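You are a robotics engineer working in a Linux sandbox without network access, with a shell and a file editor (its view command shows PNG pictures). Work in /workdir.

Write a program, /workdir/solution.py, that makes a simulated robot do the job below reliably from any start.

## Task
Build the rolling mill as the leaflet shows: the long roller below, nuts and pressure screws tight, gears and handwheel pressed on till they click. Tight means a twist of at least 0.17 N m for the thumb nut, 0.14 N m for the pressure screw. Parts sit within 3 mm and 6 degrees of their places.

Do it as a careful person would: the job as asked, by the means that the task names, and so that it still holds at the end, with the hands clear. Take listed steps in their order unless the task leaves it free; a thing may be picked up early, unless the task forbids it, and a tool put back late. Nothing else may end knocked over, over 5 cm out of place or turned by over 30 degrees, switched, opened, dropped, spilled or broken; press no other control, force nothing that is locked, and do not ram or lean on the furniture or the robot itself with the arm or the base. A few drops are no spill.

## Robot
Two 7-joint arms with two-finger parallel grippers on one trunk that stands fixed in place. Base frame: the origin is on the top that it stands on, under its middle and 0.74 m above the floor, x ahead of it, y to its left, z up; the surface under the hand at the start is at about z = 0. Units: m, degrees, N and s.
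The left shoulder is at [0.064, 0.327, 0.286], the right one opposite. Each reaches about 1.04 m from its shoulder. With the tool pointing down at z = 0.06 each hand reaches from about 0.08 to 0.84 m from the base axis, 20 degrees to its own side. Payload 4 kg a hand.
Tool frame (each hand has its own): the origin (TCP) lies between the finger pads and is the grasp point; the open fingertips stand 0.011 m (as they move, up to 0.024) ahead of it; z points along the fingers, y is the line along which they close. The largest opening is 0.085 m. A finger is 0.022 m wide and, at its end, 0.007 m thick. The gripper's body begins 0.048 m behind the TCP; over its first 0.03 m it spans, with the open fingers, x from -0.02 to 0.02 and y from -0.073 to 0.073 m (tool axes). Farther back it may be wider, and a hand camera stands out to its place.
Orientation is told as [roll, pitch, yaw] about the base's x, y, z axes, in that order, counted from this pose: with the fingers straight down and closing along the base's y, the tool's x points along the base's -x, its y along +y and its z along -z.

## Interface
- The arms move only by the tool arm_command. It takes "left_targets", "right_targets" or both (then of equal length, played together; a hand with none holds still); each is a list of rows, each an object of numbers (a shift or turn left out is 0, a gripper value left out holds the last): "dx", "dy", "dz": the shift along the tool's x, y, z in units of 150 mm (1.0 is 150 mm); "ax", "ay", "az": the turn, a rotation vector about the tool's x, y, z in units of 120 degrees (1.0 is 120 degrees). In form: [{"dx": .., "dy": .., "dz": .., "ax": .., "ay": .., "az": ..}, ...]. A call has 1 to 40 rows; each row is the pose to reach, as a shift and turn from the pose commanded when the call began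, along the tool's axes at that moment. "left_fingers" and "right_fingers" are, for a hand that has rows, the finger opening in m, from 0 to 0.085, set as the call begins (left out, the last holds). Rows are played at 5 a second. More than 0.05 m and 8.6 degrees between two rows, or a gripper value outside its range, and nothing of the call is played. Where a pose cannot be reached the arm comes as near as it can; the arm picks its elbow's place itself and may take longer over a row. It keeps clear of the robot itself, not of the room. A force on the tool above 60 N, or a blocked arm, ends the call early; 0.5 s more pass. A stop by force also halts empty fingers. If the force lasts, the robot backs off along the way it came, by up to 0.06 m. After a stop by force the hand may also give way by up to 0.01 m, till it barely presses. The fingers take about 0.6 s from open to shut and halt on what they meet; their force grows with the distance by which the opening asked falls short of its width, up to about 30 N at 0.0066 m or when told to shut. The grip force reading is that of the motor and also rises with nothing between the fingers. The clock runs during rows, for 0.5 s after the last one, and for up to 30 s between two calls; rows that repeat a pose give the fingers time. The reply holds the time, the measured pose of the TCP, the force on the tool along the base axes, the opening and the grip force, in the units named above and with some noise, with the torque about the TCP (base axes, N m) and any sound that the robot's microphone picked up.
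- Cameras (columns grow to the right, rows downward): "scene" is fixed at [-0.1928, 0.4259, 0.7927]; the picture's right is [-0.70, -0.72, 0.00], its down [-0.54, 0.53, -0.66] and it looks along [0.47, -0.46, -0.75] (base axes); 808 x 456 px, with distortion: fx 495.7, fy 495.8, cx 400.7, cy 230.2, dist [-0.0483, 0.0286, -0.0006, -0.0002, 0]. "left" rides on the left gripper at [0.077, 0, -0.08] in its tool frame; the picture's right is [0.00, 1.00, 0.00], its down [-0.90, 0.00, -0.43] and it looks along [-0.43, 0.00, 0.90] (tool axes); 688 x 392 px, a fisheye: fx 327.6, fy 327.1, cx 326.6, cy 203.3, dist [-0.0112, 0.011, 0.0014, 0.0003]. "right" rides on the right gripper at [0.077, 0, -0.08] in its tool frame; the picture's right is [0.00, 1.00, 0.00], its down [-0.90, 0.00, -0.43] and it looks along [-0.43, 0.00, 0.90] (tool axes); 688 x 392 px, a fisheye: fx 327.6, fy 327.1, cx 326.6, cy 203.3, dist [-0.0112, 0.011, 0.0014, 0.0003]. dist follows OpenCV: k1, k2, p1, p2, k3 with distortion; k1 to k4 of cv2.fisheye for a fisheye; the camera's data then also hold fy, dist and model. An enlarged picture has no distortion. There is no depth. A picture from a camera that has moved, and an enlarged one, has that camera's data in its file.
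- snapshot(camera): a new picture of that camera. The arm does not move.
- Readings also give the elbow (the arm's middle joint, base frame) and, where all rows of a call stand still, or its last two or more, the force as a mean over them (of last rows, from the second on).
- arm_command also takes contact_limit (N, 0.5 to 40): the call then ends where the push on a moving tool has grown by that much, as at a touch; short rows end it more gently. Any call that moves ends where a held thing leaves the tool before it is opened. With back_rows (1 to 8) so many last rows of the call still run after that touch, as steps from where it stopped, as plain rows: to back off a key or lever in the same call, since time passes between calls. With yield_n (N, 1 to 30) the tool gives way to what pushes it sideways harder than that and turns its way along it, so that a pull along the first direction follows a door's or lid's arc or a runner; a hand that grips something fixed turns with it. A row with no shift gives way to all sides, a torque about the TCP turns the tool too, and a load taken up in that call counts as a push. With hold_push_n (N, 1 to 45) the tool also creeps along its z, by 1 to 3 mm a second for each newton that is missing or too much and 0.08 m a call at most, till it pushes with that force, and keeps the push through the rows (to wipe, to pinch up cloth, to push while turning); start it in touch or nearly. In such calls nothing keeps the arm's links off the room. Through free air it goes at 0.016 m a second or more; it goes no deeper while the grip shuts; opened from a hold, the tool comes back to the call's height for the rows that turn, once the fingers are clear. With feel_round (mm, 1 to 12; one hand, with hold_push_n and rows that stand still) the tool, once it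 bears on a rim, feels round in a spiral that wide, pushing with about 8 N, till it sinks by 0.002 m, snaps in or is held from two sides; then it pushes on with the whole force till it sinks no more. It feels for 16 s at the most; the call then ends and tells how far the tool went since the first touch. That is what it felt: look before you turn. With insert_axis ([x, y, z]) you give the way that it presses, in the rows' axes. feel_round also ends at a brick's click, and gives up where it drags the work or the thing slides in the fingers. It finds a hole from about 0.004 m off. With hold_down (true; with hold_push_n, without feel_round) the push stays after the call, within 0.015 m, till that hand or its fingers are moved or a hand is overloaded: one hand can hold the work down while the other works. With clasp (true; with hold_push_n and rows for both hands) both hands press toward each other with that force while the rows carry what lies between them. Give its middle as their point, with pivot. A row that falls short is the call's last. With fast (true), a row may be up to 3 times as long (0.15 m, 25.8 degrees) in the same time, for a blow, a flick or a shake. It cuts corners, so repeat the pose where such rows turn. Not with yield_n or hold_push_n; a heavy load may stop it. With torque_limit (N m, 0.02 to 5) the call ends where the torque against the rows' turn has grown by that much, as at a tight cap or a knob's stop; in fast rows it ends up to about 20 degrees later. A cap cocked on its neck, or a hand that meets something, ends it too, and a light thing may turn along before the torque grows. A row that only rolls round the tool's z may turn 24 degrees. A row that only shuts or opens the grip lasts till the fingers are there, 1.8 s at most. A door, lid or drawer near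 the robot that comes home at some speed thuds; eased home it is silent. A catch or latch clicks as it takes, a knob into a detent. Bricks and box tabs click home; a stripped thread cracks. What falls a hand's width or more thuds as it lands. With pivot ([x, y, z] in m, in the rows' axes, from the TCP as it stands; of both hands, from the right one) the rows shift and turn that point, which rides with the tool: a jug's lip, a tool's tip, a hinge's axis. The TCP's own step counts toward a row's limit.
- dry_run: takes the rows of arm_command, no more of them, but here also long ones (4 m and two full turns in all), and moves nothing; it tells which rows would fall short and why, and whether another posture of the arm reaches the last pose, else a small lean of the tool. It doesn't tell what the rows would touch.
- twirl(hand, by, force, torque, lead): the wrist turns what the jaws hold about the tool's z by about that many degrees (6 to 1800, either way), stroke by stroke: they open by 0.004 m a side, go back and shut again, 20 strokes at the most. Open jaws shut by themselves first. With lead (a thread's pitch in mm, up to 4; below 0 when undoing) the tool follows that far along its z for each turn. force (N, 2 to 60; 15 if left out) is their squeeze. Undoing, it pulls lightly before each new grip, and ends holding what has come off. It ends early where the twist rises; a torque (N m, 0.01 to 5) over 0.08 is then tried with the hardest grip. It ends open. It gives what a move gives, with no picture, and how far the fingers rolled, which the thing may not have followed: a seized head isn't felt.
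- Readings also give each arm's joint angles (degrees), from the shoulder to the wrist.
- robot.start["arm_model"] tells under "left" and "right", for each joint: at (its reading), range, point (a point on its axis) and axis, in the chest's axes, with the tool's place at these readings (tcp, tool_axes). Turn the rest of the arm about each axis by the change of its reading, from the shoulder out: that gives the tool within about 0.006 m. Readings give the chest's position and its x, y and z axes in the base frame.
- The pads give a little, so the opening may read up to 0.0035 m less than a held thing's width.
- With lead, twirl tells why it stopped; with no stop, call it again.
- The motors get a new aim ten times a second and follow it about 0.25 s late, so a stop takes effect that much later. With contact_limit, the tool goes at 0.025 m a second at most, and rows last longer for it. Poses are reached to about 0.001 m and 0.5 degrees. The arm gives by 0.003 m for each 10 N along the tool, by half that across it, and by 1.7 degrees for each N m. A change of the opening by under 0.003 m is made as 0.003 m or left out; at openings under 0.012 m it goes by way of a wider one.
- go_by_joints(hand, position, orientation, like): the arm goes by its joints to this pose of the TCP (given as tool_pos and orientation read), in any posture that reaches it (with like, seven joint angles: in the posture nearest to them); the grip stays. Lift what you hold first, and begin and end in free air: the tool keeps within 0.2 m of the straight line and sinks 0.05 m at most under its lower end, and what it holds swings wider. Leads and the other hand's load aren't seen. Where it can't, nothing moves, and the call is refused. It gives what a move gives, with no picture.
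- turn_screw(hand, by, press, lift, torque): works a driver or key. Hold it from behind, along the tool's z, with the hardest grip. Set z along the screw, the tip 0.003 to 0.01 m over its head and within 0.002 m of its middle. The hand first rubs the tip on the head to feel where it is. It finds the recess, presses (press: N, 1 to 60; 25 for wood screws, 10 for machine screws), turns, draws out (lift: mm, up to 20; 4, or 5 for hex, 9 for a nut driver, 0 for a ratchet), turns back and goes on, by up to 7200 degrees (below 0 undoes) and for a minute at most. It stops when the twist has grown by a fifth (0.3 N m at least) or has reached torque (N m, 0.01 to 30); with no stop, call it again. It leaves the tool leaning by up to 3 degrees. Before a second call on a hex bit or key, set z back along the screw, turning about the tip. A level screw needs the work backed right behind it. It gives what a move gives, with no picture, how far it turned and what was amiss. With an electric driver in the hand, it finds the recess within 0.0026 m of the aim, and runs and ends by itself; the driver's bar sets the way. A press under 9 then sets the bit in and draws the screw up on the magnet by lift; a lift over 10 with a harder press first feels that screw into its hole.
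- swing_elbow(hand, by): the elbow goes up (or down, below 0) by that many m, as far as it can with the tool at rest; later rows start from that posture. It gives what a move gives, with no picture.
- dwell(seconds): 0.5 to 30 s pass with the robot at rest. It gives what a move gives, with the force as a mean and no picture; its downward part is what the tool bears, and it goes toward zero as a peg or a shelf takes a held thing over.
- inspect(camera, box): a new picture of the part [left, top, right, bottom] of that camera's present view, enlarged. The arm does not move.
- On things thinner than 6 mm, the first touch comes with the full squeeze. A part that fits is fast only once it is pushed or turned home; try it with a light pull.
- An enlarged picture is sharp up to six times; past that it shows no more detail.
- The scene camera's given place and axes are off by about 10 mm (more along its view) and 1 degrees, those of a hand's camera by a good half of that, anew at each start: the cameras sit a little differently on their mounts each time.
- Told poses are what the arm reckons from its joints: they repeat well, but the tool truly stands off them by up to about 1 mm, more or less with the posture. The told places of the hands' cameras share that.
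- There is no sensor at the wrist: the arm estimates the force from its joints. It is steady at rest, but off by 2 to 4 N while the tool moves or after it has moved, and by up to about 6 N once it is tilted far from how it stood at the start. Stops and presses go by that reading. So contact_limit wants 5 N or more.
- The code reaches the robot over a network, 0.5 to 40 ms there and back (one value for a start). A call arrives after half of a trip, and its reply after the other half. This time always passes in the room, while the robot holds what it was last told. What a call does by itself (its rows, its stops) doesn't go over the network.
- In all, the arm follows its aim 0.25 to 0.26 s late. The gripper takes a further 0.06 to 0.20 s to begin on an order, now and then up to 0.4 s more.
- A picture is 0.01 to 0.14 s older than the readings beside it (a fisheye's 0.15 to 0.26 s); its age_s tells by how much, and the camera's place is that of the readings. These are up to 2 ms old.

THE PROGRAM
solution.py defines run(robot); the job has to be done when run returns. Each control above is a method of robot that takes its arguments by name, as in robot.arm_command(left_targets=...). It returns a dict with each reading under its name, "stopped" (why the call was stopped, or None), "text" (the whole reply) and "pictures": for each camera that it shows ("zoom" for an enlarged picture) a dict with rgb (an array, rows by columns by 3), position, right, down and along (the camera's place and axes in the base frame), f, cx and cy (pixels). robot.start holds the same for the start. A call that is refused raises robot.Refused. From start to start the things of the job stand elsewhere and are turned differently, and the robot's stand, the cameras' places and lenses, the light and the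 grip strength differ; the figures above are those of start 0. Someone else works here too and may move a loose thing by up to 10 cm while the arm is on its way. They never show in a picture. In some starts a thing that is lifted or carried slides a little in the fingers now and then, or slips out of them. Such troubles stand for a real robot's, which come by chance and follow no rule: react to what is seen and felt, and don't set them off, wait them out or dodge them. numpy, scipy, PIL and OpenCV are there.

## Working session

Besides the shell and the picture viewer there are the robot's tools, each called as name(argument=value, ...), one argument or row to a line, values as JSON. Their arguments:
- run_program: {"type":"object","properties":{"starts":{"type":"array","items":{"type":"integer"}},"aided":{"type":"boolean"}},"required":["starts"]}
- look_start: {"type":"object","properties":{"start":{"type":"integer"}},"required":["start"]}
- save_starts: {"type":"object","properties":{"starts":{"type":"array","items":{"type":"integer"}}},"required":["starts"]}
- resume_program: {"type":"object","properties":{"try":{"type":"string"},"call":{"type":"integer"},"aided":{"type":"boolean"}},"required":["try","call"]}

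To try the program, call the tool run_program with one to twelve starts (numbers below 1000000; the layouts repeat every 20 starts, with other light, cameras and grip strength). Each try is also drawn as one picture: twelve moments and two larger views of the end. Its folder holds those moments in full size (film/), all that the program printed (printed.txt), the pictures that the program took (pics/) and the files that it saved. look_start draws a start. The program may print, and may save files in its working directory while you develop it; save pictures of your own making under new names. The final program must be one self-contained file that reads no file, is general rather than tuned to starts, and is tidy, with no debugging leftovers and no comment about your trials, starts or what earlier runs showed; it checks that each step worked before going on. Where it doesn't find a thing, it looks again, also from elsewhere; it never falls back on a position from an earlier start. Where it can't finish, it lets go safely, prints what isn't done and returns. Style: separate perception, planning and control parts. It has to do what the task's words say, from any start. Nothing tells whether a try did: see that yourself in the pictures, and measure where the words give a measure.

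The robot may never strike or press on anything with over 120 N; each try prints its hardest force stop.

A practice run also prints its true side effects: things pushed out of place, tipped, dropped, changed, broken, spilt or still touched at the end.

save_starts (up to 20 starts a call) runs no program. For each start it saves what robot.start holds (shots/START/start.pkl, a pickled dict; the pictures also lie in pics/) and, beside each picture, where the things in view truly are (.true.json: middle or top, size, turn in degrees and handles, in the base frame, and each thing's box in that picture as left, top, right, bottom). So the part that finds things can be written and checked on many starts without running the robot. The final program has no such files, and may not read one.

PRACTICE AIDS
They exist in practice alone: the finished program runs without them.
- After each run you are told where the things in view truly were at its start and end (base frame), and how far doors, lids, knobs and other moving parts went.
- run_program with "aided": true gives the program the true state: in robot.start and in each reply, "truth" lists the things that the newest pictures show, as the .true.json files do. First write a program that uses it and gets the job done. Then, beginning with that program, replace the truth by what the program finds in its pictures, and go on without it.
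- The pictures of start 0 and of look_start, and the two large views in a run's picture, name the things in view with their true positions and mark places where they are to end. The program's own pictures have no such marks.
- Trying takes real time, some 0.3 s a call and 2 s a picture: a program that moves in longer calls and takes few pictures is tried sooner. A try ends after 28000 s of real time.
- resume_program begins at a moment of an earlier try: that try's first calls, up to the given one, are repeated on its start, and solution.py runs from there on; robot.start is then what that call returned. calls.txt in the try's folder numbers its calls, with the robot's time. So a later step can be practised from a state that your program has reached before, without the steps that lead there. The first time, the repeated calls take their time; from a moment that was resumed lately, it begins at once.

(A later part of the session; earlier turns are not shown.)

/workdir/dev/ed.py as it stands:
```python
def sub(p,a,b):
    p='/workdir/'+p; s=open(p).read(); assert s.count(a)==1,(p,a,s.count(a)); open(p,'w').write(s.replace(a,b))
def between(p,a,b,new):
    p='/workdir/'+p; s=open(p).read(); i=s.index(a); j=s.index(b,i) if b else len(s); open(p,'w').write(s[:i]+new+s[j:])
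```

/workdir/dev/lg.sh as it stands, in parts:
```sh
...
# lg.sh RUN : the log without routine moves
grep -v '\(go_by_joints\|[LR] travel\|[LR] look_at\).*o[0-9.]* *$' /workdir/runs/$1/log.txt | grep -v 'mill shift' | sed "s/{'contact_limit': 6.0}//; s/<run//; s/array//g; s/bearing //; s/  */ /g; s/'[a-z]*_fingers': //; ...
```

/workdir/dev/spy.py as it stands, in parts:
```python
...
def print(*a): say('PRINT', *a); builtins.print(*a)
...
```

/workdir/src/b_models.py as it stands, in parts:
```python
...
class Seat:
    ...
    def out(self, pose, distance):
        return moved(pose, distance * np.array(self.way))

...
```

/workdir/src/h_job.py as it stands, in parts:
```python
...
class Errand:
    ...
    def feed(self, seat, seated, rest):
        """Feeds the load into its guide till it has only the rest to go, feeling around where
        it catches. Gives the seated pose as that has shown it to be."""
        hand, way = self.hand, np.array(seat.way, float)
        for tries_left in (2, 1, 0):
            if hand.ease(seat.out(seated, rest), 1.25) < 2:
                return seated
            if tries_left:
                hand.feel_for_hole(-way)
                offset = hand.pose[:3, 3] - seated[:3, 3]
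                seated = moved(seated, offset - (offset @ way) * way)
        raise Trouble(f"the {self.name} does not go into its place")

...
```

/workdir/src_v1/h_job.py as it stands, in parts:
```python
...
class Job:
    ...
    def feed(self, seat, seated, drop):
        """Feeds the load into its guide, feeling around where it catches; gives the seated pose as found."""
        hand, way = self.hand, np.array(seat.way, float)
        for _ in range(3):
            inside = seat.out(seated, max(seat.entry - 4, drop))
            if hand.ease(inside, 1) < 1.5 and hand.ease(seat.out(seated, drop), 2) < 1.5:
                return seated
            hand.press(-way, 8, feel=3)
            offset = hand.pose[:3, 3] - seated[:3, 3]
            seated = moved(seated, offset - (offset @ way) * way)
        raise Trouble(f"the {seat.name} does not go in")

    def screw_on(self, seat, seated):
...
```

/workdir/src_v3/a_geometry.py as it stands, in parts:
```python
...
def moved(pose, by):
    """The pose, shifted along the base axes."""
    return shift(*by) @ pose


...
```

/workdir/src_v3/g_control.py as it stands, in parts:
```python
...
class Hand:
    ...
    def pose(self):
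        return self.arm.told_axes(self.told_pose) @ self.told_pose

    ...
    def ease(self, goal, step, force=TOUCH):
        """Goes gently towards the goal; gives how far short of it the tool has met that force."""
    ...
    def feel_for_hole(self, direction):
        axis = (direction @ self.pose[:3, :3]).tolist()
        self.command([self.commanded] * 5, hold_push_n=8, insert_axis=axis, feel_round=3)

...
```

```bash
cd /workdir; sed -n '488,497p;514,612p' runs/030_start39/log.txt | grep -v "go_by_joints\|mill shift" | sed "s/{'contact_limit': 6.0}//; s/<run//; s/array//g; s/  */ /g; s/STOP stopped in row \([0-9]*\)[^:]*: \(.\{22\}\).*/STOP\1 \2/" | cut -c1-150; ls runs/030_start39/v064*
```

```text
 #630 2025s L look_at<look_along<look_closely at [ -80. -111.11 116.34] F[ 1. -1. -1.] o44.8 
 #633 2027s L set_opening<open_for<look_closely {'left_fingers': 0.0375} at [ -80.3 -110.91 116.44] F[ 1. -1. -1.] o37.6 
followed brass gear 2 ('0.83', ([ 0.49, -1.19, -0.09]), ([-1.4 , -0. , -2.49]))
 #637 2032s L ease<pick_up at [ -79.56 -162.16 65.97] F[ 0. -3. -2.] o37.6 
 #638 2034s L ease<pick_up at [ -79.56 -161.86 44.48] F[ 2. -1. -2.] o37.6 
 #639 2036s L set_opening<grip<pick_up {'left_fingers': 0.021} at [ -79.56 -161.66 44.38] F[ 1. -0. -2.] o29.2 
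 #640 2039s L ease<back_out<pick_up {'contact_limit': 13.0} at [ -79.45 -162.15 99.56] F[ 0. -3. -4.] o29.2 
 #643 2051s L travel<put at [ -0.16 -116.27 76.44] F[ 0. 0. -2.] o29.2 
 #659 2105s L travel<put<put_back at [ 1.08 -125.65 110.13] F[ 0. -2. -3.] o29.2 
in hand brass gear share 0.70 change [ 0.15 0.08 -0.54] [-0. -1.23 0. ]
 #664 2120s L ease<put<put_back at [ -80.17 -160.57 58.08] F[ 1. -4. -1.] o29.2 
in hand brass gear share 0.67 change [-0.02 0.54 0.09] [-0.01 0.51 0.02]
 #667 2122s L ease<feed<put at [ -80.27 -160.67 51.98] F[ 1. -3. -0.] o29.2 STOP7 the force on the tool 
 #668 2124s L ease<feed<put at [ -80.37 -160.47 51.98] F[ 1. -3. 0.] o29.2 STOP4 the force on the tool 
 #669 2129s L feel_for_hole<feed<put {'hold_push_n': 8, 'feel_round': 3} at [ -79.17 -161.67 44.19] F[-0. -2. -1.] o29.2 STOP5 it sank and bears agai
 #670 2130s L ease<feed<put at [ -79.26 -162.38 44.49] F[ 0. -3. 0.] o29.2 
 #671 2131s L set_opening<open_for<release {'left_fingers': 0.0375} at [ -79.06 -162.38 43.59] F[ 0. -2. -2.] o37.2 
 #672 2134s L ease<back_out<withdraw {'contact_limit': 13.0} at [ -79.05 -161.45 108.77] F[ 0. -3. -3.] o37.2 j7 26.8 
followed black gear 3 ('0.76', ([ 1.56, 0.79, -0.75]), ([ 1.19, 0. , -0.53]))
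followed handwheel 3 ('0.67', ([0.16, 0.85, 1.25]), ([ 0.3 , -0. , 0.09]))
found 2s 3 views; of {'brass gear': 1} [('brass g', [-79.0, -175.0, 27.0], 92, 0.74)]
PLAN brass gear 6s -> brass gear c5.1 w30 lean 13/14 drop 0 from [ -79. -175. 27.] grip [-8.5 0. 20.05]
 #685 2168s L set_opening<open_for<look_closely {'left_fingers': 0.0375} at [-128.16 -168.41 124.97] F[ 2. -1. -1.] o37.2 
followed brass gear 2 ('0.70', ([-0.36, -0.08, -0.81]), ([0.12, 0. , 0.03]))
 #689 2176s L ease<pick_up at [ -79.86 -160.87 65.98] F[ 0. -2. 0.] o37.2 
 #690 2179s L ease<pick_up at [ -79.66 -161.58 44.38] F[-1. -2. -0.] o37.2 
 #691 2180s L set_opening<grip<pick_up {'left_fingers': 0.021} at [ -79.46 -161.58 44.58] F[-2. -3. -1.] o29.2 
 #692 2183s L ease<back_out<pick_up {'contact_limit': 13.0} at [ -79.74 -162.36 100.06] F[ 0. -2. -3.] o29.2 
 #693 2185s L travel<put at [ -79.53 -161.74 144.85] F[-1. -3. -2.] o29.2 
 #695 2195s L travel<put at [ -0.46 -115.37 76.74] F[ 0. -1. -1.] o29.2 
in hand brass gear share 0.48 change [0.09 0.28 0.31] [-0. -1.66 -0. ]
 #698 2197s L ease<put at [ 0.61 -106.26 77.14] F[ 1. -2. -1.] o29.2 
in hand brass gear share 0.57 change [0.02 0.19 0.08] [-0. -0.27 -0. ]
 #701 2204s L ease<feed<put at [ 0.01 -76.86 77.63] F[ 3. -2. -2.] o29.2 
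 #702 2204s L ease<feed<put at [ 0.11 -75.46 77.53] F[ 2. -2. -2.] o29.2 
 #703 2206s L push_till_click<put at [ 0.5 -73.36 77.43] F[ 0. -4. -2.] o29.2 
 #704 2207s L push_till_click<put at [ 0.6 -72.56 77.43] F[ 0. -5. -2.] o29.2 
 #705 2208s L push_till_click<put at [ 0.7 -72.36 77.63] F[-0. -8. -3.] o29.2 
 #706 2209s L push_till_click<put at [ 0.5 -72.26 77.93] F[ 0. -11. -3.] o29.2 
 #707 2210s L push_till_click<put at [ 0.39 -71.96 78.23] F[ 1. -15. -4.] o29.2 
 #708 2211s L push_till_click<put at [ 0.29 -71.76 78.33] F[ 1. -17. -4.] o29.2 
 #709 2212s L push_till_click<put at [ 0.09 -70.56 78.43] F[ -0. -19. -5.] o29.2 heard: snap
 #710 2213s L push_till_click<put at [ 0.59 -71.06 77.72] F[-2. -3. 0.] o29.2 
 #711 2215s L set_opening<open_for<release {'left_fingers': 0.0375} at [ -0.31 -70.66 77.82] F[ 0. -2. -2.] o37.2 
 #712 2218s L ease<back_out<withdraw {'contact_limit': 13.0} at [ -0.73 -126.17 77.34] F[ 1. 1. -3.] o37.2 j7 22.9 
CHECKPOINT 14 call 712 cpu 186 06:33:39
PLAN black gear 7s -> black gear c4.7 w30 lean 14/14 drop 0 from [ -80. -230. 27.] grip [-8.5 0. 20.05]
 #716 2230s L set_opening<open_for<look_closely {'left_fingers': 0.0375} at [-107.75 -204.62 130.38] F[ 2. -1. -2.] o37.2 
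followed black gear 2 ('0.65', ([-0.91, -0.07, -0.43]), ([ 0.67, -0.01, 0.35]))
 #720 2241s L ease<pick_up at [ -80.38 -216.49 66.29] F[-1. -1. -1.] o37.2 
 #721 2243s L ease<pick_up at [ -80.49 -216.8 44.1 ] F[ 1. -2. -2.] o37.2 
 #722 2245s L set_opening<grip<pick_up {'left_fingers': 0.021} at [ -80.39 -216.7 44.4 ] F[-0. -2. -1.] o29.2 
 #723 2248s L ease<back_out<pick_up {'contact_limit': 13.0} at [ -80.78 -216.88 99.59] F[ 1. -2. -3.] o29.2 
in hand black gear share 0.56 change [0.07 0.26 0.28] [ 0.02 -1.03 0.07]
 #729 2261s L ease<put at [ 0.26 -89.85 107.43] F[ 1. -1. -3.] o29.2 
in hand black gear share 0.52 change [0.07 0.05 0.29] [ 0.01 -0.39 0.03]
 #732 2265s L ease<feed<put at [ 0.01 -74.85 107.92] F[-0. -4. -4.] o29.2 
 #733 2266s L push_till_click<put at [ -0.09 -73.45 108.12] F[ 1. -3. -4.] o29.2 
 #734 2267s L push_till_click<put at [ -0.29 -72.35 108.12] F[ 1. -5. -4.] o29.2 
 #735 2268s L push_till_click<put at [ -0.4 -72.15 108.42] F[ 1. -8. -5.] o29.2 
 #736 2269s L push_till_click<put at [ -0.3 -71.95 108.52] F[ 1. -12. -6.] o29.2 
 #737 2270s L push_till_click<put at [ -0.4 -71.75 108.42] F[ 2. -13. -4.] o29.2 
 #738 2271s L push_till_click<put at [ -0.3 -71.45 108.62] F[ 1. -16. -6.] o29.2 
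 #739 2272s L push_till_click<put at [ -0.11 -70.24 108.82] F[ 1. -18. -6.] o29.2 heard: snap
 #740 2273s L push_till_click<put at [ -0.2 -70.75 108.12] F[-0. -1. -4.] o29.2 
 #741 2275s L set_opening<open_for<release {'left_fingers': 0.0375} at [ -0.2 -70.75 108.02] F[-0. -1. -3.] o37.2 
 #742 2277s L ease<back_out<withdraw {'contact_limit': 13.0} at [ 0.12 -109.35 107.43] F[ 0. -0. -2.] o37.2 j7 23.3 
CHECKPOINT 15 call 742 cpu 195 06:34:20
PLAN handwheel 7s -> handwheel c3.9 w75 lean 14/33 drop 0 from [ -80. -291. 50.] grip [-0. 0. 4.55]
 #746 2289s L set_opening<open_for<look_closely {'left_fingers': 0.0825} at [ -80.86 -224.65 136.58] F[ 1. -2. -2.] o83.2 
followed handwheel 2 ('0.62', ([ 0.61, -0.51, -0.41]), ([-0.52, -0. , 0.31]))
 #750 2295s L ease<pick_up at [ -79.76 -289.8 75.61] F[-0. -3. -0.] o83.2 
 #751 2297s L ease<pick_up at [ -79.16 -290.1 53.42] F[ 0. -2. -1.] o83.2 
 #752 2299s L set_opening<grip<pick_up {'left_fingers': 0.066} at [ -79.26 -290.01 53.22] F[ 0. -3. -1.] o75.2 
 #753 2302s L ease<back_out<pick_up {'contact_limit': 13.0} at [ -79.85 -290.19 109.51] F[-1. -1. -4.] o75.2 
 #756 2312s L travel<put at [ 1.68 -105.06 62.39] F[ 0. -1. -3.] o75.2 
in hand handwheel share 0.58 change [ 0.09 -0.41 -0.05] [-0.06 0. 0.24]
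 #759 2315s L ease<put at [ 3.24 -94.24 63.29] F[ 1. -1. -5.] o75.2 
in hand handwheel share 0.58 change [-0.06 -0.04 0.4 ] [ 0.04 -0.34 -0.16]
 #762 2319s L ease<feed<put at [ 2.69 -75.43 62.98] F[-1. -2. -3.] o75.2 
 #763 2321s L push_till_click<put at [ 2.59 -74.83 62.68] F[ 0. -4. -4.] o75.2 
 #764 2322s L push_till_click<put at [ 2.39 -74.73 62.68] F[ 1. -8. -4.] o75.2 
 #765 2323s L push_till_click<put at [ 2.28 -74.63 63.08] F[ 1. -12. -5.] o75.2 
 #766 2324s L push_till_click<put at [ 1.88 -74.33 63.69] F[ 1. -16. -6.] o75.2 
 #767 2325s L push_till_click<put at [ 1.78 -74.13 63.78] F[ 1. -19. -7.] o75.2 
 #768 2326s L push_till_click<put at [ 1.78 -73.83 63.89] F[ 1. -22. -8.] o75.2 
runs/030_start39/v0645_hand.jpg
runs/030_start39/v0648_hand.jpg
```

```bash
cd /workdir; python - <<'E'
import cv2,numpy as np
ims=[cv2.imread(f'runs/030_start39/v0{n}_hand.jpg') for n in (645,648,697,700)]
print([i.shape for i in ims])
cv2.imwrite('/tmp/m.png',np.hstack([cv2.resize(i,(400,400)) for i in ims]))
E
sed -n '/^def fit_body/,/^def calibrate/p' src/c_perception.py; sed -n '/^class Outline/,/^def fit_body/p' src/c_perception.py
```

```text
[(688, 688, 3), (688, 688, 3), (688, 688, 3), (688, 688, 3)]
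def fit_body(body, views, others, slack, reaches, axes=np.eye(3)):
    """The body, moved so that its edges fall on those in the views. The slack tells how far it
    may be off along and about the given axes; the reaches narrow the search step by step."""
    frame, total, fitted, seen = pose_of(axes, body.place), np.zeros(6), body, None
    for reach in reaches:
        if seen is None or max(gap_between(seen, fitted.pose)) > 3:
            seen, edges = fitted.pose, outlines(views, fitted, others)
        if not edges:
            break
        matches = [edge.match(fitted.pose, reach) for edge in edges]
        points, across, found, clarity = map(np.concatenate, zip(*matches))
        total += robust_step(leverage(points, across, pose_of(axes, fitted.place)), found, clarity, total, slack, reach)
        fitted = body.at(frame @ twist(total) @ inverse(frame) @ body.pose)
    return fitted


def agreement(body, views, others):
    """The share of the body's edges in sight that the views bear out, from 0 to 1."""
    scores = []
    for edge in outlines(views, body, others):
        tolerance = max(0.4, 1.2 * edge.view.pixel_size(body.place))
        _, _, found, clarity = edge.match(body.pose, 2.5 * tolerance)
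        scores.append(clarity * np.exp(-(found / tolerance) ** 2 / 2))
    return np.concatenate(scores).mean() if scores else 0.0


def plane_grid(plane, cell, half):
    ticks = cell * np.arange(-half, half + 1)
    return apply(plane, np.stack([*np.meshgrid(ticks, ticks), np.zeros((len(ticks), len(ticks)))], axis=-1))


class EdgeMap:
    """How clearly a view shows edges of each direction, on a grid in some plane."""

    def __init__(self, view, plane, cell, half):
        self.view, self.plane, self.cell, self.half = view, plane, cell, half
        shades = view.shades(plane_grid(plane, cell, half), cell / 2)
        right, down = cv2.Sobel(shades, -1, 1, 0) / 4, cv2.Sobel(shades, -1, 0, 1) / 4
        layers = []
        for angle in np.arange(EDGE_BINS) * np.pi / EDGE_BINS:
            sine, cosine = np.float32(np.sin(angle)), np.float32(np.cos(angle))
            across = np.linalg.norm(down * cosine - right * sine, axis=2)
            along = np.linalg.norm(right * cosine + down * sine, axis=2)
            beside = [cv2.warpAffine(across, np.array([[1, 0, -side * sine], [0, 1, side * cosine]]), across.shape)
                      for side in BOTH]
            crests = np.clip((across - 1.2 * along - 0.02) / 0.1, 0, 1) * (across >= np.maximum(*beside))
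            near, crowded = (cv2.GaussianBlur(crests, (0, 0), sigma) for sigma in (1, 3))
            layers.append(np.minimum(2.5 * near, 1) / (1 + 4 * np.maximum(crowded - 0.13, 0)))
        self.layers = (255 * np.array(layers)).astype(np.uint8)

    def patterns(self, points, directions):
        """Edge samples as the eye casts them on the grid: (direction's bin, row, column)."""
        back = inverse(self.plane)
        eye = apply(back, self.view.eye)
        here, there = (eye[:2] + (p[..., :2] - eye[:2]) * eye[2] / (eye[2] - p[..., 2:])
                       for p in (apply(back, points), apply(back, points + 0.1 * directions)))
        bins = np.round(np.arctan2(*np.moveaxis(there - here, -1, 0)[::-1]) / np.pi * EDGE_BINS) % EDGE_BINS
        return np.concatenate([bins[..., None], np.round(here[..., ::-1] / self.cell)], axis=-1).astype(int)

    def scores(self, points, directions, span):
        """How well each row of samples matches, up to 255, for all shifts by up to span cells."""
        patterns = self.patterns(points, directions)
        margin = max(0, np.abs(patterns[..., 1:]).max() + span - self.half)
        layers = np.pad(self.layers, ((0, 0), (margin, margin), (margin, margin)))
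        windows = np.lib.stride_tricks.sliding_window_view(layers, (2 * span + 1,) * 2, axis=(1, 2))
        bins, rows, columns = (patterns + np.array([0, 1, 1]) * (self.half + margin - span)).T
        sums = np.zeros((len(patterns), 2 * span + 1, 2 * span + 1), np.int32)
        for sample in zip(bins, rows, columns):
            sums += windows[sample]
        sums //= len(bins)
        return sums.astype(np.int16)

    def best(self, scores):
        """For each table of scores the highest, counted up to 1, and the shift at which it has that."""
        span, flat = scores.shape[1] // 2, scores.reshape(len(scores), -1)
        rows, columns = np.divmod(flat.argmax(axis=1), 2 * span + 1)
        return flat.max(axis=1) / 255, self.cell * np.c_[columns - span, rows - span] @ self.plane[:3, :2].T


def rough_shift(view, body, others, reach, cell=1.0):
    """The shift square to the line of sight that lays the body best on the view's edges."""
    edges = Outline(view, body, others)
    if len(edges.points) < 10:
        return np.zeros(3)
    points, directions = edges.placed(body.pose)
    middle = points.mean(axis=0)
    half = int((np.linalg.norm(points - middle, axis=1).max() + reach) / cell) + 2
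    edge_map = EdgeMap(view, view.facing(middle), cell, half)
    return edge_map.best(edge_map.scores(points[None], directions[None], int(reach / cell)))[1][0]


def find_bench(view):
    """The bench's pose in the view's present axes, from the outlines of board and frame, and
    how well they match."""
    middle = view.middle_at(BOARD_TOP)
    edge_map = EdgeMap(view, shift(*middle), 4.0, 170)
    samples = np.concatenate([BOARD.shape.creases, FRAME.shape.creases])
    samples = samples[np.abs(samples[:, 0, 2] - BOARD_TOP - 1.5) < 1.6]
    poses = [shift(*middle[:2]) @ turn(Z, yaw) for yaw in np.arange(-30, 31, 1.5)]
    points = np.array([apply(pose, samples[:, 0]) for pose in poses])
    directions = np.array([samples[:, 1] @ pose[:3, :3].T for pose in poses])
    scores, shifts = edge_map.best(edge_map.scores(points, directions, 55))
    best = scores.argmax()
    return moved(poses[best], shifts[best]), scores[best]


def calibrate(arm, views):
class Outline:
    """The edges of a body that a view should show, as samples in the body's own axes."""

    def __init__(self, view, body, others):
        points, directions = body.shape.edges_seen_from(apply(inverse(body.pose), view.eye))
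        seen = view.shows(apply(body.pose, points), others)
        self.view, self.points, self.directions = view, points[seen], directions[seen]
        self.share = seen.mean() if len(seen) else 0.0

    def placed(self, pose):
        return apply(pose, self.points), self.directions @ pose[:3, :3].T

    def match(self, pose, reach):
        """For each sample: its place, a direction across it, how far off that way the picture
        has an edge, and how clear that edge is."""
        points, directions = self.placed(pose)
        across = unit(np.cross(points - self.view.eye, directions))
        step = max(0.15, reach / 7, 1.2 * self.view.pixel_size(pose[:3, 3]))
        count = int(np.ceil(reach / step))
        offsets = step * np.arange(-count - 2, count + 3)
        grid = points[:, None] + offsets[:, None] * across[:, None]
        profile = sum(self.view.shades(grid + along * directions[:, None], 0.8 * step)
                      for along in (-0.6, -0.3, 0, 0.3, 0.6)) / 5
        slope = np.linalg.norm(profile[:, 2:] - profile[:, :-2], axis=2)
        before, here, after = slope[:, :-2], slope[:, 1:-1], slope[:, 2:]
        peaks = np.minimum(here, 0.4) * (here >= before) * (here > after) * np.exp(-(offsets[2:-2] / reach) ** 2)
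        best = np.arange(len(points)), peaks.argmax(axis=1)
        bend = np.minimum(before[best] - 2 * here[best] + after[best], -1e-6)
        found = offsets[2:-2][best[1]] + step * np.clip((before[best] - after[best]) / (2 * bend), -0.5, 0.5)
        return points, across, found, np.clip((here[best] - 0.04) / 0.12, 0, 1) * (peaks[best] > 0)


def outlines(views, body, others):
    return [outline for outline in (Outline(view, body, others) for view in views) if len(outline.points) > 5]


def leverage(points, across, frame):
    """How far each point moves across its edge for a small shift and turn of the frame."""
    moments = np.radians(np.cross(points - frame[:3, 3], across))
    return np.hstack([across @ frame[:3, :3], moments @ frame[:3, :3]])


def robust_step(levers, found, clarity, so_far, slack, reach):
    """The step that best explains the offsets found, given how far each unknown may stray."""
    step, prior = np.zeros(len(slack)), 1 / np.asarray(slack, float) ** 2
    for width in (1.0, 0.6, 0.4, 0.3, 0.3):
        weights = 4 * clarity / (1 + ((found - levers @ step) / (width * reach)) ** 2) ** 2
        step = np.linalg.solve((levers.T * weights) @ levers + np.diag(prior),
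                               (levers.T * weights) @ found - prior * so_far)
    return step


def fit_body(body, views, others, slack, reaches, axes=np.eye(3)):
```

View /tmp/m.png

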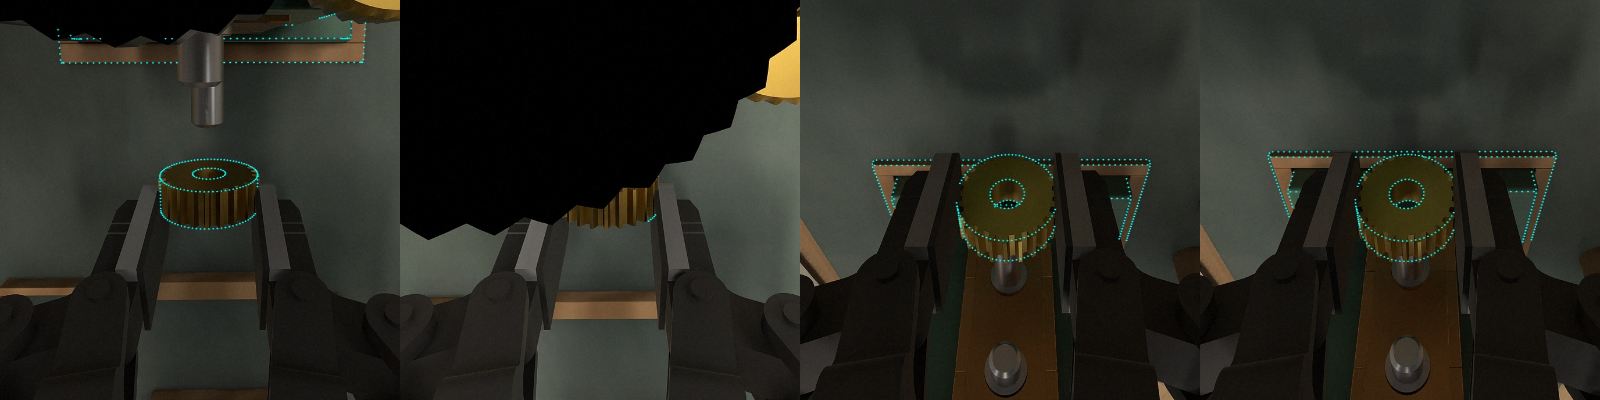

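```bash
cd /workdir/dev && python - <<'E'
from ed import *
sub('src/h_job.py','''        for tries_left in (2, 1, 0):
            if hand.ease(seat.out(seated, rest), 1.25) < 2:
                return seated
            if tries_left:
                hand.feel_for_hole(-way)
                offset = hand.pose[:3, 3] - seated[:3, 3]
                seated = moved(seated, offset - (offset @ way) * way)
        raise''','''        for _ in range(3):
            if hand.ease(seat.out(seated, rest), 1.25) < 2:
                return seated
            hand.feel_for_hole(-way)
            offset = hand.pose[:3, 3] - seated[:3, 3]
            seated = moved(seated, offset - (offset @ way) * way)
            if offset @ way < rest + 1:
                return seated
        raise''')
E
cd .. && python dev/build.py dev/spy.py
```

```text
(no output)
```

run_program(
  starts=[53,49,45,28,31,21,23,26,27,30],
)

```text
start 53: the program ran to its end; ended at 2527 s after 835 calls; force stops 0; side effects: none; picture: runs/032_start53/film.png
truly, at the start (base frame, m): short bearing block middle [0.167, -0.207, 0.007], turned 161.0 degrees; tall bearing block middle [0.159, -0.08, 0.011], turned 6.0 degrees; short bearing block middle [0.23, 0.222, 0.019], turned -90.0 degrees; short bearing block middle [0.278, 0.052, 0.019], turned 39.0 degrees; tall bearing block middle [0.311, -0.142, 0.027], turned -162.0 degrees; short bearing block middle [0.292, 0.222, 0.019], turned -90.0 degrees; long roller middle [0.38, 0.158, 0.027], turned 180.0 degrees; short roller middle [0.4, -0.254, 0.027], turned 180.0 degrees; top bridge middle [0.323, -0.248, 0.027], turned -90.0 degrees; brass gear middle [0.245, -0.224, 0.027], turned 180.0 degrees; black gear middle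 [0.245, -0.279, 0.027], turned 180.0 degrees; handwheel middle [0.245, -0.34, 0.05], turned 180.0 degrees; thumb nut middle [0.242, -0.097, 0.02], turned -179.0 degrees; pressure screw middle [0.191, -0.269, 0.019], turned -164.0 degrees; thumb nut middle [0.154, 0.09, 0.008], turned -68.0 degrees; pressure screw middle [0.132, 0.21, 0.011], turned 159.0 degrees
truly, at the end (base frame, m): short bearing block middle [0.324, -0.004, 0.053], turned 90.0 degrees; tall bearing block middle [0.324, -0.004, 0.075], turned 90.0 degrees; short bearing block middle [0.324, -0.088, 0.098], turned 90.0 degrees; short bearing block middle [0.324, -0.089, 0.053], turned -90.0 degrees; tall bearing block middle [0.324, -0.089, 0.075], turned 90.0 degrees; short bearing block middle [0.324, -0.004, 0.098], turned 90.0 degrees; long roller middle [0.324, -0.06, 0.06], turned 180.0 degrees; short roller middle [0.324, -0.052, 0.09], turned 180.0 degrees; top bridge middle [0.324, -0.047, 0.115], turned -90.0 degrees; brass gear middle [0.324, -0.106, 0.06], turned 179.0 degrees; black gear middle [0.324, -0.106, 0.09], turned 4.0 degrees; handwheel middle [0.324, -0.121, 0.06], turned 3.0 degrees; thumb nut middle [0.301, -0.005, 0.126], turned -171.0 degrees; pressure screw middle [0.324, -0.005, 0.133], turned 83.0 degrees; thumb nut middle [0.348, -0.089, 0.126], turned -139.0 degrees; pressure screw middle [0.324, -0.089, 0.133], turned 88.0 degrees
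Trouble: the short bearing block is not between the fingers.
The rolling mill is built.

start 49: the program ran to its end; ended at 2590 s after 864 calls; force stops 0; side effects: none; picture: runs/032_start49/film.png
truly, at the start (base frame, m): short bearing block middle [0.126, 0.096, 0.014], turned -58.0 degrees; tall bearing block middle [0.071, 0.08, 0.015], turned 81.0 degrees; short bearing block middle [0.18, 0.222, 0.019], turned -90.0 degrees; short bearing block middle [0.295, 0.291, 0.015], turned 52.0 degrees; tall bearing block middle [0.234, 0.051, 0.027], turned 146.0 degrees; short bearing block middle [0.242, 0.222, 0.019], turned -90.0 degrees; long roller middle [0.33, 0.158, 0.027], turned 180.0 degrees; short roller middle [0.35, -0.254, 0.027], turned 180.0 degrees; top bridge middle [0.273, -0.248, 0.027], turned -90.0 degrees; brass gear middle [0.195, -0.224, 0.027], turned 180.0 degrees; black gear middle [0.195, -0.279, 0.027], turned 180.0 degrees; handwheel middle [0.195, -0.34, 0.05], turned 180.0 degrees; thumb nut middle [0.11, -0.241, 0.008], turned 69.0 degrees; pressure screw middle [0.122, -0.199, 0.017], turned -161.0 degrees; thumb nut middle [0.196, -0.151, 0.02], turned 15.0 degrees; pressure screw middle [0.165, 0.024, 0.023], turned 143.0 degrees
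truly, at the end (base frame, m): short bearing block middle [0.275, -0.005, 0.053], turned -90.0 degrees; tall bearing block middle [0.275, -0.005, 0.075], turned -90.0 degrees; short bearing block middle [0.275, -0.005, 0.098], turned 90.0 degrees; short bearing block middle [0.275, -0.089, 0.053], turned -90.0 degrees; tall bearing block middle [0.275, -0.089, 0.075], turned -90.0 degrees; short bearing block middle [0.275, -0.089, 0.098], turned -90.0 degrees; long roller middle [0.275, -0.06, 0.06], turned 180.0 degrees; short roller middle [0.275, -0.052, 0.09], turned 180.0 degrees; top bridge middle [0.275, -0.047, 0.115], turned -90.0 degrees; brass gear middle [0.275, -0.107, 0.06], turned 161.0 degrees; black gear middle [0.275, -0.107, 0.09], turned 180.0 degrees; handwheel middle [0.275, -0.121, 0.06], turned 180.0 degrees; thumb nut middle [0.252, -0.005, 0.126], turned -39.0 degrees; pressure screw middle [0.275, -0.005, 0.133], turned 33.0 degrees; thumb nut middle [0.298, -0.089, 0.126], turned -170.0 degrees; pressure screw middle [0.275, -0.089, 0.133], turned -172.0 degrees
Trouble: the pressure screw does not lie as it did.
Trouble: the part has slipped from the fingers.
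The rolling mill is built.

start 45: the program ran to its end; ended at 2813 s after 965 calls; force stops 0; side effects: none; picture: runs/032_start45/film.png
truly, at the start (base frame, m): short bearing block middle [0.117, 0.042, 0.007], turned -109.0 degrees; tall bearing block middle [0.231, 0.006, 0.027], turned -93.0 degrees; short bearing block middle [0.23, 0.172, 0.019], turned -90.0 degrees; short bearing block middle [0.372, 0.223, 0.019], turned 83.0 degrees; tall bearing block middle [0.428, 0.206, 0.027], turned 17.0 degrees; short bearing block middle [0.292, 0.172, 0.019], turned -90.0 degrees; long roller middle [0.38, 0.108, 0.027], turned 180.0 degrees; short roller middle [0.4, -0.304, 0.027], turned 180.0 degrees; top bridge middle [0.323, -0.298, 0.027], turned -90.0 degrees; brass gear middle [0.245, -0.274, 0.027], turned 180.0 degrees; black gear middle [0.245, -0.329, 0.027], turned 180.0 degrees; handwheel middle [0.245, -0.39, 0.05], turned -180.0 degrees; thumb nut middle [0.169, -0.059, 0.008], turned 53.0 degrees; pressure screw middle [0.148, -0.346, 0.011], turned 81.0 degrees; thumb nut middle [0.166, -0.256, 0.008], turned -74.0 degrees; pressure screw middle [0.195, -0.116, 0.02], turned -165.0 degrees
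truly, at the end (base frame, m): short bearing block middle [0.325, -0.054, 0.053], turned -90.0 degrees; tall bearing block middle [0.326, -0.139, 0.075], turned 90.0 degrees; short bearing block middle [0.326, -0.139, 0.098], turned 90.0 degrees; short bearing block middle [0.326, -0.138, 0.053], turned -90.0 degrees; tall bearing block middle [0.325, -0.054, 0.075], turned 90.0 degrees; short bearing block middle [0.325, -0.054, 0.098], turned 90.0 degrees; long roller middle [0.326, -0.109, 0.06], turned -180.0 degrees; short roller middle [0.326, -0.101, 0.09], turned -180.0 degrees; top bridge middle [0.325, -0.097, 0.115], turned -90.0 degrees; brass gear middle [0.326, -0.156, 0.06], turned 135.0 degrees; black gear middle [0.326, -0.156, 0.09], turned -180.0 degrees; handwheel middle [0.326, -0.17, 0.06], turned -180.0 degrees; thumb nut middle [0.348, -0.138, 0.126], turned 178.0 degrees; pressure screw middle [0.325, -0.139, 0.133], turned 6.0 degrees; thumb nut middle [0.302, -0.054, 0.126], turned -85.0 degrees; pressure screw middle [0.325, -0.055, 0.133], turned 69.0 degrees
Trouble: the part has slipped from the fingers.
Trouble: the part has slipped from the fingers.
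Trouble: the part has slipped from the fingers.
The rolling mill is built.

start 28: the program ran to its end; ended at 2376 s after 790 calls; force stops 0; side effects: none; picture: runs/032_start28/film.png
truly, at the start (base frame, m): short bearing block middle [0.198, 0.038, 0.019], turned -26.0 degrees; tall bearing block middle [0.2, -0.037, 0.027], turned -132.0 degrees; short bearing block middle [0.23, 0.172, 0.019], turned -90.0 degrees; short bearing block middle [0.291, 0.228, 0.019], turned -127.0 degrees; tall bearing block middle [0.368, 0.225, 0.027], turned 72.0 degrees; short bearing block middle [0.292, 0.172, 0.019], turned -90.0 degrees; long roller middle [0.38, 0.108, 0.027], turned 180.0 degrees; short roller middle [0.4, -0.304, 0.027], turned 180.0 degrees; top bridge middle [0.323, -0.298, 0.027], turned -90.0 degrees; brass gear middle [0.245, -0.274, 0.027], turned 180.0 degrees; black gear middle [0.245, -0.329, 0.027], turned 180.0 degrees; handwheel middle [0.245, -0.39, 0.05], turned 180.0 degrees; thumb nut middle [0.129, 0.027, 0.008], turned 18.0 degrees; pressure screw middle [0.15, 0.128, 0.011], turned -24.0 degrees; thumb nut middle [0.155, -0.328, 0.008], turned -91.0 degrees; pressure screw middle [0.257, -0.19, 0.023], turned 12.0 degrees
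truly, at the end (base frame, m): short bearing block middle [0.325, -0.139, 0.053], turned -90.0 degrees; tall bearing block middle [0.325, -0.054, 0.075], turned 90.0 degrees; short bearing block middle [0.325, -0.139, 0.098], turned -90.0 degrees; short bearing block middle [0.325, -0.054, 0.053], turned -90.0 degrees; tall bearing block middle [0.325, -0.139, 0.075], turned -90.0 degrees; short bearing block middle [0.325, -0.054, 0.098], turned -90.0 degrees; long roller middle [0.325, -0.11, 0.06], turned 180.0 degrees; short roller middle [0.325, -0.102, 0.09], turned -180.0 degrees; top bridge middle [0.325, -0.097, 0.115], turned -90.0 degrees; brass gear middle [0.325, -0.156, 0.06], turned 23.0 degrees; black gear middle [0.325, -0.156, 0.09], turned 1.0 degrees; handwheel middle [0.325, -0.171, 0.06], turned -180.0 degrees; thumb nut middle [0.348, -0.139, 0.126], turned -66.0 degrees; pressure screw middle [0.325, -0.055, 0.133], turned -104.0 degrees; thumb nut middle [0.302, -0.055, 0.126], turned 11.0 degrees; pressure screw middle [0.324, -0.139, 0.133], turned 102.0 degrees
Trouble: the short bearing block does not lie as it did.
Trouble: the pressure screw does not lie as it did.
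The rolling mill is built.

start 31: the program ran to its end; ended at 2123 s after 691 calls; force stops 0; side effects: none; picture: runs/032_start31/film.png
truly, at the start (base frame, m): short bearing block middle [0.164, 0.134, 0.007], turned -121.0 degrees; tall bearing block middle [0.23, 0.174, 0.027], turned -118.0 degrees; short bearing block middle [0.23, 0.272, 0.019], turned -90.0 degrees; short bearing block middle [0.301, 0.231, 0.019], turned -71.0 degrees; tall bearing block middle [0.43, 0.268, 0.027], turned 100.0 degrees; short bearing block middle [0.292, 0.272, 0.019], turned -90.0 degrees; long roller middle [0.38, 0.208, 0.027], turned 180.0 degrees; short roller middle [0.4, -0.204, 0.027], turned 180.0 degrees; top bridge middle [0.323, -0.198, 0.027], turned -90.0 degrees; brass gear middle [0.245, -0.174, 0.027], turned 180.0 degrees; black gear middle [0.245, -0.229, 0.027], turned 180.0 degrees; handwheel middle [0.245, -0.29, 0.05], turned 180.0 degrees; thumb nut middle [0.168, 0.225, 0.008], turned -57.0 degrees; pressure screw middle [0.257, -0.097, 0.023], turned -93.0 degrees; thumb nut middle [0.153, -0.234, 0.008], turned -149.0 degrees; pressure screw middle [0.134, -0.142, 0.01], turned 125.0 degrees
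truly, at the end (base frame, m): short bearing block middle [0.325, -0.039, 0.053], turned 90.0 degrees; tall bearing block middle [0.325, -0.038, 0.075], turned -90.0 degrees; short bearing block middle [0.325, -0.038, 0.098], turned 90.0 degrees; short bearing block middle [0.325, 0.046, 0.053], turned 90.0 degrees; tall bearing block middle [0.325, 0.046, 0.075], turned 90.0 degrees; short bearing block middle [0.325, 0.046, 0.098], turned 90.0 degrees; long roller middle [0.325, -0.01, 0.06], turned 180.0 degrees; short roller middle [0.325, -0.002, 0.09], turned 180.0 degrees; top bridge middle [0.325, 0.003, 0.115], turned -90.0 degrees; brass gear middle [0.325, -0.056, 0.06], turned 4.0 degrees; black gear middle [0.325, -0.056, 0.09], turned 1.0 degrees; handwheel middle [0.325, -0.071, 0.06], turned -180.0 degrees; thumb nut middle [0.348, -0.039, 0.126], turned -70.0 degrees; pressure screw middle [0.325, 0.045, 0.133], turned 9.0 degrees; thumb nut middle [0.302, 0.045, 0.126], turned -109.0 degrees; pressure screw middle [0.325, -0.039, 0.133], turned 45.0 degrees
Trouble: the pressure screw does not lie as it did.
The rolling mill is built.

start 21: the program ran to its end; ended at 2153 s after 710 calls; force stops 0; side effects: none; picture: runs/032_start21/film.png
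truly, at the start (base frame, m): short bearing block middle [0.232, -0.033, 0.019], turned 52.0 degrees; tall bearing block middle [0.122, 0.023, 0.015], turned 90.0 degrees; short bearing block middle [0.23, 0.172, 0.019], turned -90.0 degrees; short bearing block middle [0.306, 0.246, 0.013], turned 114.0 degrees; tall bearing block middle [0.32, 0.121, 0.027], turned -99.0 degrees; short bearing block middle [0.292, 0.172, 0.019], turned -90.0 degrees; long roller middle [0.38, 0.108, 0.027], turned 180.0 degrees; short roller middle [0.4, -0.304, 0.027], turned 180.0 degrees; top bridge middle [0.323, -0.298, 0.027], turned -90.0 degrees; brass gear middle [0.245, -0.274, 0.027], turned 180.0 degrees; black gear middle [0.245, -0.329, 0.027], turned 180.0 degrees; handwheel middle [0.245, -0.39, 0.05], turned 180.0 degrees; thumb nut middle [0.232, -0.177, 0.02], turned -167.0 degrees; pressure screw middle [0.19, -0.304, 0.02], turned 178.0 degrees; thumb nut middle [0.157, -0.214, 0.008], turned -7.0 degrees; pressure screw middle [0.128, 0.107, 0.01], turned 89.0 degrees
truly, at the end (base frame, m): short bearing block middle [0.325, -0.139, 0.053], turned -90.0 degrees; tall bearing block middle [0.325, -0.054, 0.075], turned 90.0 degrees; short bearing block middle [0.325, -0.054, 0.098], turned 90.0 degrees; short bearing block middle [0.325, -0.054, 0.053], turned -90.0 degrees; tall bearing block middle [0.325, -0.139, 0.075], turned -90.0 degrees; short bearing block middle [0.325, -0.139, 0.098], turned -90.0 degrees; long roller middle [0.325, -0.11, 0.06], turned -180.0 degrees; short roller middle [0.325, -0.102, 0.09], turned -180.0 degrees; top bridge middle [0.325, -0.097, 0.115], turned -90.0 degrees; brass gear middle [0.325, -0.156, 0.06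], turned 178.0 degrees; black gear middle [0.325, -0.156, 0.09], turned 4.0 degrees; handwheel middle [0.325, -0.171, 0.06], turned -180.0 degrees; thumb nut middle [0.348, -0.139, 0.126], turned -28.0 degrees; pressure screw middle [0.325, -0.139, 0.133], turned 5.0 degrees; thumb nut middle [0.302, -0.055, 0.126], turned 167.0 degrees; pressure screw middle [0.325, -0.055, 0.133], turned 165.0 degrees
The rolling mill is built.

start 23: the program ran to its end; ended at 2114 s after 676 calls; force stops 0; side effects: none; picture: runs/032_start23/film.png
truly, at the start (base frame, m): short bearing block middle [0.222, 0.166, 0.019], turned 90.0 degrees; tall bearing block middle [0.161, 0.192, 0.015], turned 34.0 degrees; short bearing block middle [0.23, 0.272, 0.019], turned -90.0 degrees; short bearing block middle [0.295, 0.11, 0.019], turned 41.0 degrees; tall bearing block middle [0.282, 0.161, 0.027], turned 108.0 degrees; short bearing block middle [0.292, 0.272, 0.019], turned -90.0 degrees; long roller middle [0.38, 0.208, 0.027], turned 180.0 degrees; short roller middle [0.4, -0.204, 0.027], turned 180.0 degrees; top bridge middle [0.323, -0.198, 0.027], turned -90.0 degrees; brass gear middle [0.245, -0.174, 0.027], turned 180.0 degrees; black gear middle [0.245, -0.229, 0.027], turned 180.0 degrees; handwheel middle [0.245, -0.29, 0.05], turned 180.0 degrees; thumb nut middle [0.176, 0.091, 0.008], turned 41.0 degrees; pressure screw middle [0.153, 0.007, 0.01], turned -46.0 degrees; thumb nut middle [0.123, -0.145, 0.008], turned 7.0 degrees; pressure screw middle [0.14, -0.163, 0.011], turned -22.0 degrees
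truly, at the end (base frame, m): short bearing block middle [0.325, 0.046, 0.053], turned 90.0 degrees; tall bearing block middle [0.325, 0.046, 0.075], turned -90.0 degrees; short bearing block middle [0.325, 0.045, 0.098], turned 90.0 degrees; short bearing block middle [0.325, -0.039, 0.053], turned 90.0 degrees; tall bearing block middle [0.325, -0.039, 0.075], turned 90.0 degrees; short bearing block middle [0.325, -0.039, 0.098], turned 90.0 degrees; long roller middle [0.325, -0.01, 0.06], turned 180.0 degrees; short roller middle [0.325, -0.002, 0.09], turned 180.0 degrees; top bridge middle [0.325, 0.003, 0.115], turned -90.0 degrees; brass gear middle [0.325, -0.056, 0.06], turned 1.0 degrees; black gear middle [0.325, -0.056, 0.09], turned 177.0 degrees; handwheel middle [0.325, -0.071, 0.06], turned -180.0 degrees; thumb nut middle [0.348, -0.039, 0.126], turned 17.0 degrees; pressure screw middle [0.325, 0.045, 0.133], turned 23.0 degrees; thumb nut middle [0.302, 0.045, 0.126], turned -175.0 degrees; pressure screw middle [0.325, -0.039, 0.133], turned -60.0 degrees
The rolling mill is built.

start 26: the program ran to its end; ended at 2328 s after 757 calls; force stops 0; side effects: none; picture: runs/032_start26/film.png
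truly, at the start (base frame, m): short bearing block middle [0.195, 0.095, 0.019], turned -178.0 degrees; tall bearing block middle [0.219, -0.092, 0.027], turned -81.0 degrees; short bearing block middle [0.23, 0.272, 0.019], turned -90.0 degrees; short bearing block middle [0.298, 0.328, 0.019], turned 11.0 degrees; tall bearing block middle [0.267, 0.097, 0.027], turned 28.0 degrees; short bearing block middle [0.292, 0.272, 0.019], turned -90.0 degrees; long roller middle [0.38, 0.208, 0.027], turned 180.0 degrees; short roller middle [0.4, -0.204, 0.027], turned 180.0 degrees; top bridge middle [0.323, -0.198, 0.027], turned -90.0 degrees; brass gear middle [0.245, -0.174, 0.027], turned 180.0 degrees; black gear middle [0.245, -0.229, 0.027], turned 180.0 degrees; handwheel middle [0.245, -0.29, 0.05], turned 180.0 degrees; thumb nut middle [0.119, 0.181, 0.008], turned 113.0 degrees; pressure screw middle [0.141, -0.232, 0.011], turned 28.0 degrees; thumb nut middle [0.163, -0.057, 0.008], turned -16.0 degrees; pressure screw middle [0.158, 0.044, 0.011], turned 23.0 degrees
truly, at the end (base frame, m): short bearing block middle [0.325, 0.046, 0.053], turned 90.0 degrees; tall bearing block middle [0.325, 0.046, 0.075], turned -90.0 degrees; short bearing block middle [0.325, 0.046, 0.098], turned 90.0 degrees; short bearing block middle [0.325, -0.039, 0.053], turned 90.0 degrees; tall bearing block middle [0.325, -0.039, 0.075], turned 90.0 degrees; short bearing block middle [0.325, -0.039, 0.098], turned -90.0 degrees; long roller middle [0.325, -0.01, 0.06], turned 180.0 degrees; short roller middle [0.325, -0.002, 0.09], turned 180.0 degrees; top bridge middle [0.325, 0.003, 0.115], turned -90.0 degrees; brass gear middle [0.325, -0.056, 0.06], turned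 2.0 degrees; black gear middle [0.325, -0.056, 0.09], turned 1.0 degrees; handwheel middle [0.325, -0.071, 0.06], turned 180.0 degrees; thumb nut middle [0.348, -0.039, 0.126], turned -86.0 degrees; pressure screw middle [0.325, 0.045, 0.133], turned -27.0 degrees; thumb nut middle [0.302, 0.045, 0.126], turned 126.0 degrees; pressure screw middle [0.324, -0.039, 0.133], turned -44.0 degrees
Trouble: the part has slipped from the fingers.
Trouble: the part has slipped from the fingers.
The rolling mill is built.

start 27: the program ran to its end; ended at 2353 s after 743 calls; force stops 0; side effects: none; picture: runs/032_start27/film.png
truly, at the start (base frame, m): short bearing block middle [0.224, 0.158, 0.019], turned 165.0 degrees; tall bearing block middle [0.164, 0.239, 0.015], turned -142.0 degrees; short bearing block middle [0.23, 0.272, 0.019], turned -90.0 degrees; short bearing block middle [0.27, 0.097, 0.019], turned 16.0 degrees; tall bearing block middle [0.179, 0.323, 0.022], turned -41.0 degrees; short bearing block middle [0.292, 0.272, 0.019], turned -90.0 degrees; long roller middle [0.38, 0.208, 0.027], turned 180.0 degrees; short roller middle [0.4, -0.204, 0.027], turned 180.0 degrees; top bridge middle [0.323, -0.198, 0.027], turned -90.0 degrees; brass gear middle [0.245, -0.174, 0.027], turned 180.0 degrees; black gear middle [0.245, -0.229, 0.027], turned 180.0 degrees; handwheel middle [0.245, -0.29, 0.05], turned 180.0 degrees; thumb nut middle [0.138, -0.191, 0.008], turned -112.0 degrees; pressure screw middle [0.154, -0.095, 0.011], turned -93.0 degrees; thumb nut middle [0.242, 0.027, 0.02], turned 10.0 degrees; pressure screw middle [0.161, -0.248, 0.011], turned -108.0 degrees
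truly, at the end (base frame, m): short bearing block middle [0.325, -0.039, 0.053], turned 90.0 degrees; tall bearing block middle [0.325, -0.039, 0.075], turned 90.0 degrees; short bearing block middle [0.325, 0.045, 0.098], turned 90.0 degrees; short bearing block middle [0.325, 0.045, 0.053], turned -90.0 degrees; tall bearing block middle [0.325, 0.045, 0.075], turned -90.0 degrees; short bearing block middle [0.325, -0.039, 0.098], turned 90.0 degrees; long roller middle [0.325, -0.01, 0.06], turned 180.0 degrees; short roller middle [0.325, -0.002, 0.09], turned 180.0 degrees; top bridge middle [0.325, 0.003, 0.115], turned -90.0 degrees; brass gear middle [0.325, -0.056, 0.06], turned 36.0 degrees; black gear middle [0.325, -0.057, 0.09], turned 179.0 degrees; handwheel middle [0.325, -0.071, 0.06], turned 180.0 degrees; thumb nut middle [0.302, 0.045, 0.126], turned 75.0 degrees; pressure screw middle [0.325, -0.039, 0.133], turned -150.0 degrees; thumb nut middle [0.348, -0.039, 0.126], turned -176.0 degrees; pressure screw middle [0.325, 0.045, 0.133], turned -171.0 degrees
Trouble: the short bearing block is not between the fingers.
The rolling mill is built.

start 30: the program ran to its end; ended at 2703 s after 950 calls; force stops 0; side effects: none; picture: runs/032_start30/film.png
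truly, at the start (base frame, m): short bearing block middle [0.101, 0.155, 0.007], turned 40.0 degrees; tall bearing block middle [0.179, 0.159, 0.027], turned 142.0 degrees; short bearing block middle [0.18, 0.272, 0.019], turned -90.0 degrees; short bearing block middle [0.26, 0.17, 0.019], turned -167.0 degrees; tall bearing block middle [0.393, 0.256, 0.022], turned -93.0 degrees; short bearing block middle [0.242, 0.272, 0.019], turned -90.0 degrees; long roller middle [0.33, 0.208, 0.027], turned 180.0 degrees; short roller middle [0.35, -0.204, 0.027], turned 180.0 degrees; top bridge middle [0.273, -0.198, 0.027], turned -90.0 degrees; brass gear middle [0.195, -0.174, 0.027], turned 180.0 degrees; black gear middle [0.195, -0.229, 0.027], turned 180.0 degrees; handwheel middle [0.195, -0.29, 0.05], turned 180.0 degrees; thumb nut middle [0.108, -0.055, 0.008], turned 151.0 degrees; pressure screw middle [0.102, 0.233, 0.011], turned -7.0 degrees; thumb nut middle [0.107, -0.212, 0.008], turned 10.0 degrees; pressure screw middle [0.17, 0.051, 0.023], turned 175.0 degrees
truly, at the end (base frame, m): short bearing block middle [0.275, 0.046, 0.053], turned -90.0 degrees; tall bearing block middle [0.275, -0.039, 0.075], turned -90.0 degrees; short bearing block middle [0.275, 0.046, 0.098], turned 90.0 degrees; short bearing block middle [0.275, -0.039, 0.053], turned -90.0 degrees; tall bearing block middle [0.275, 0.046, 0.075], turned -90.0 degrees; short bearing block middle [0.275, -0.039, 0.098], turned 90.0 degrees; long roller middle [0.275, -0.01, 0.06], turned 180.0 degrees; short roller middle [0.275, -0.002, 0.09], turned -180.0 degrees; top bridge middle [0.275, 0.003, 0.115], turned -90.0 degrees; brass gear middle [0.275, -0.056, 0.06], turned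 1.0 degrees; black gear middle [0.275, -0.056, 0.09], turned 9.0 degrees; handwheel middle [0.275, -0.071, 0.06], turned -180.0 degrees; thumb nut middle [0.252, 0.045, 0.126], turned 167.0 degrees; pressure screw middle [0.275, 0.045, 0.133], turned 35.0 degrees; thumb nut middle [0.298, -0.039, 0.126], turned -30.0 degrees; pressure screw middle [0.275, -0.039, 0.133], turned 82.0 degrees
Trouble: the part has slipped from the fingers.
Trouble: the part has slipped from the fingers.
Trouble: the part has slipped from the fingers.
Trouble: the part has slipped from the fingers.
Trouble: the part has slipped from the fingers.
Trouble: the part has slipped from the fingers.
The rolling mill is built.
```

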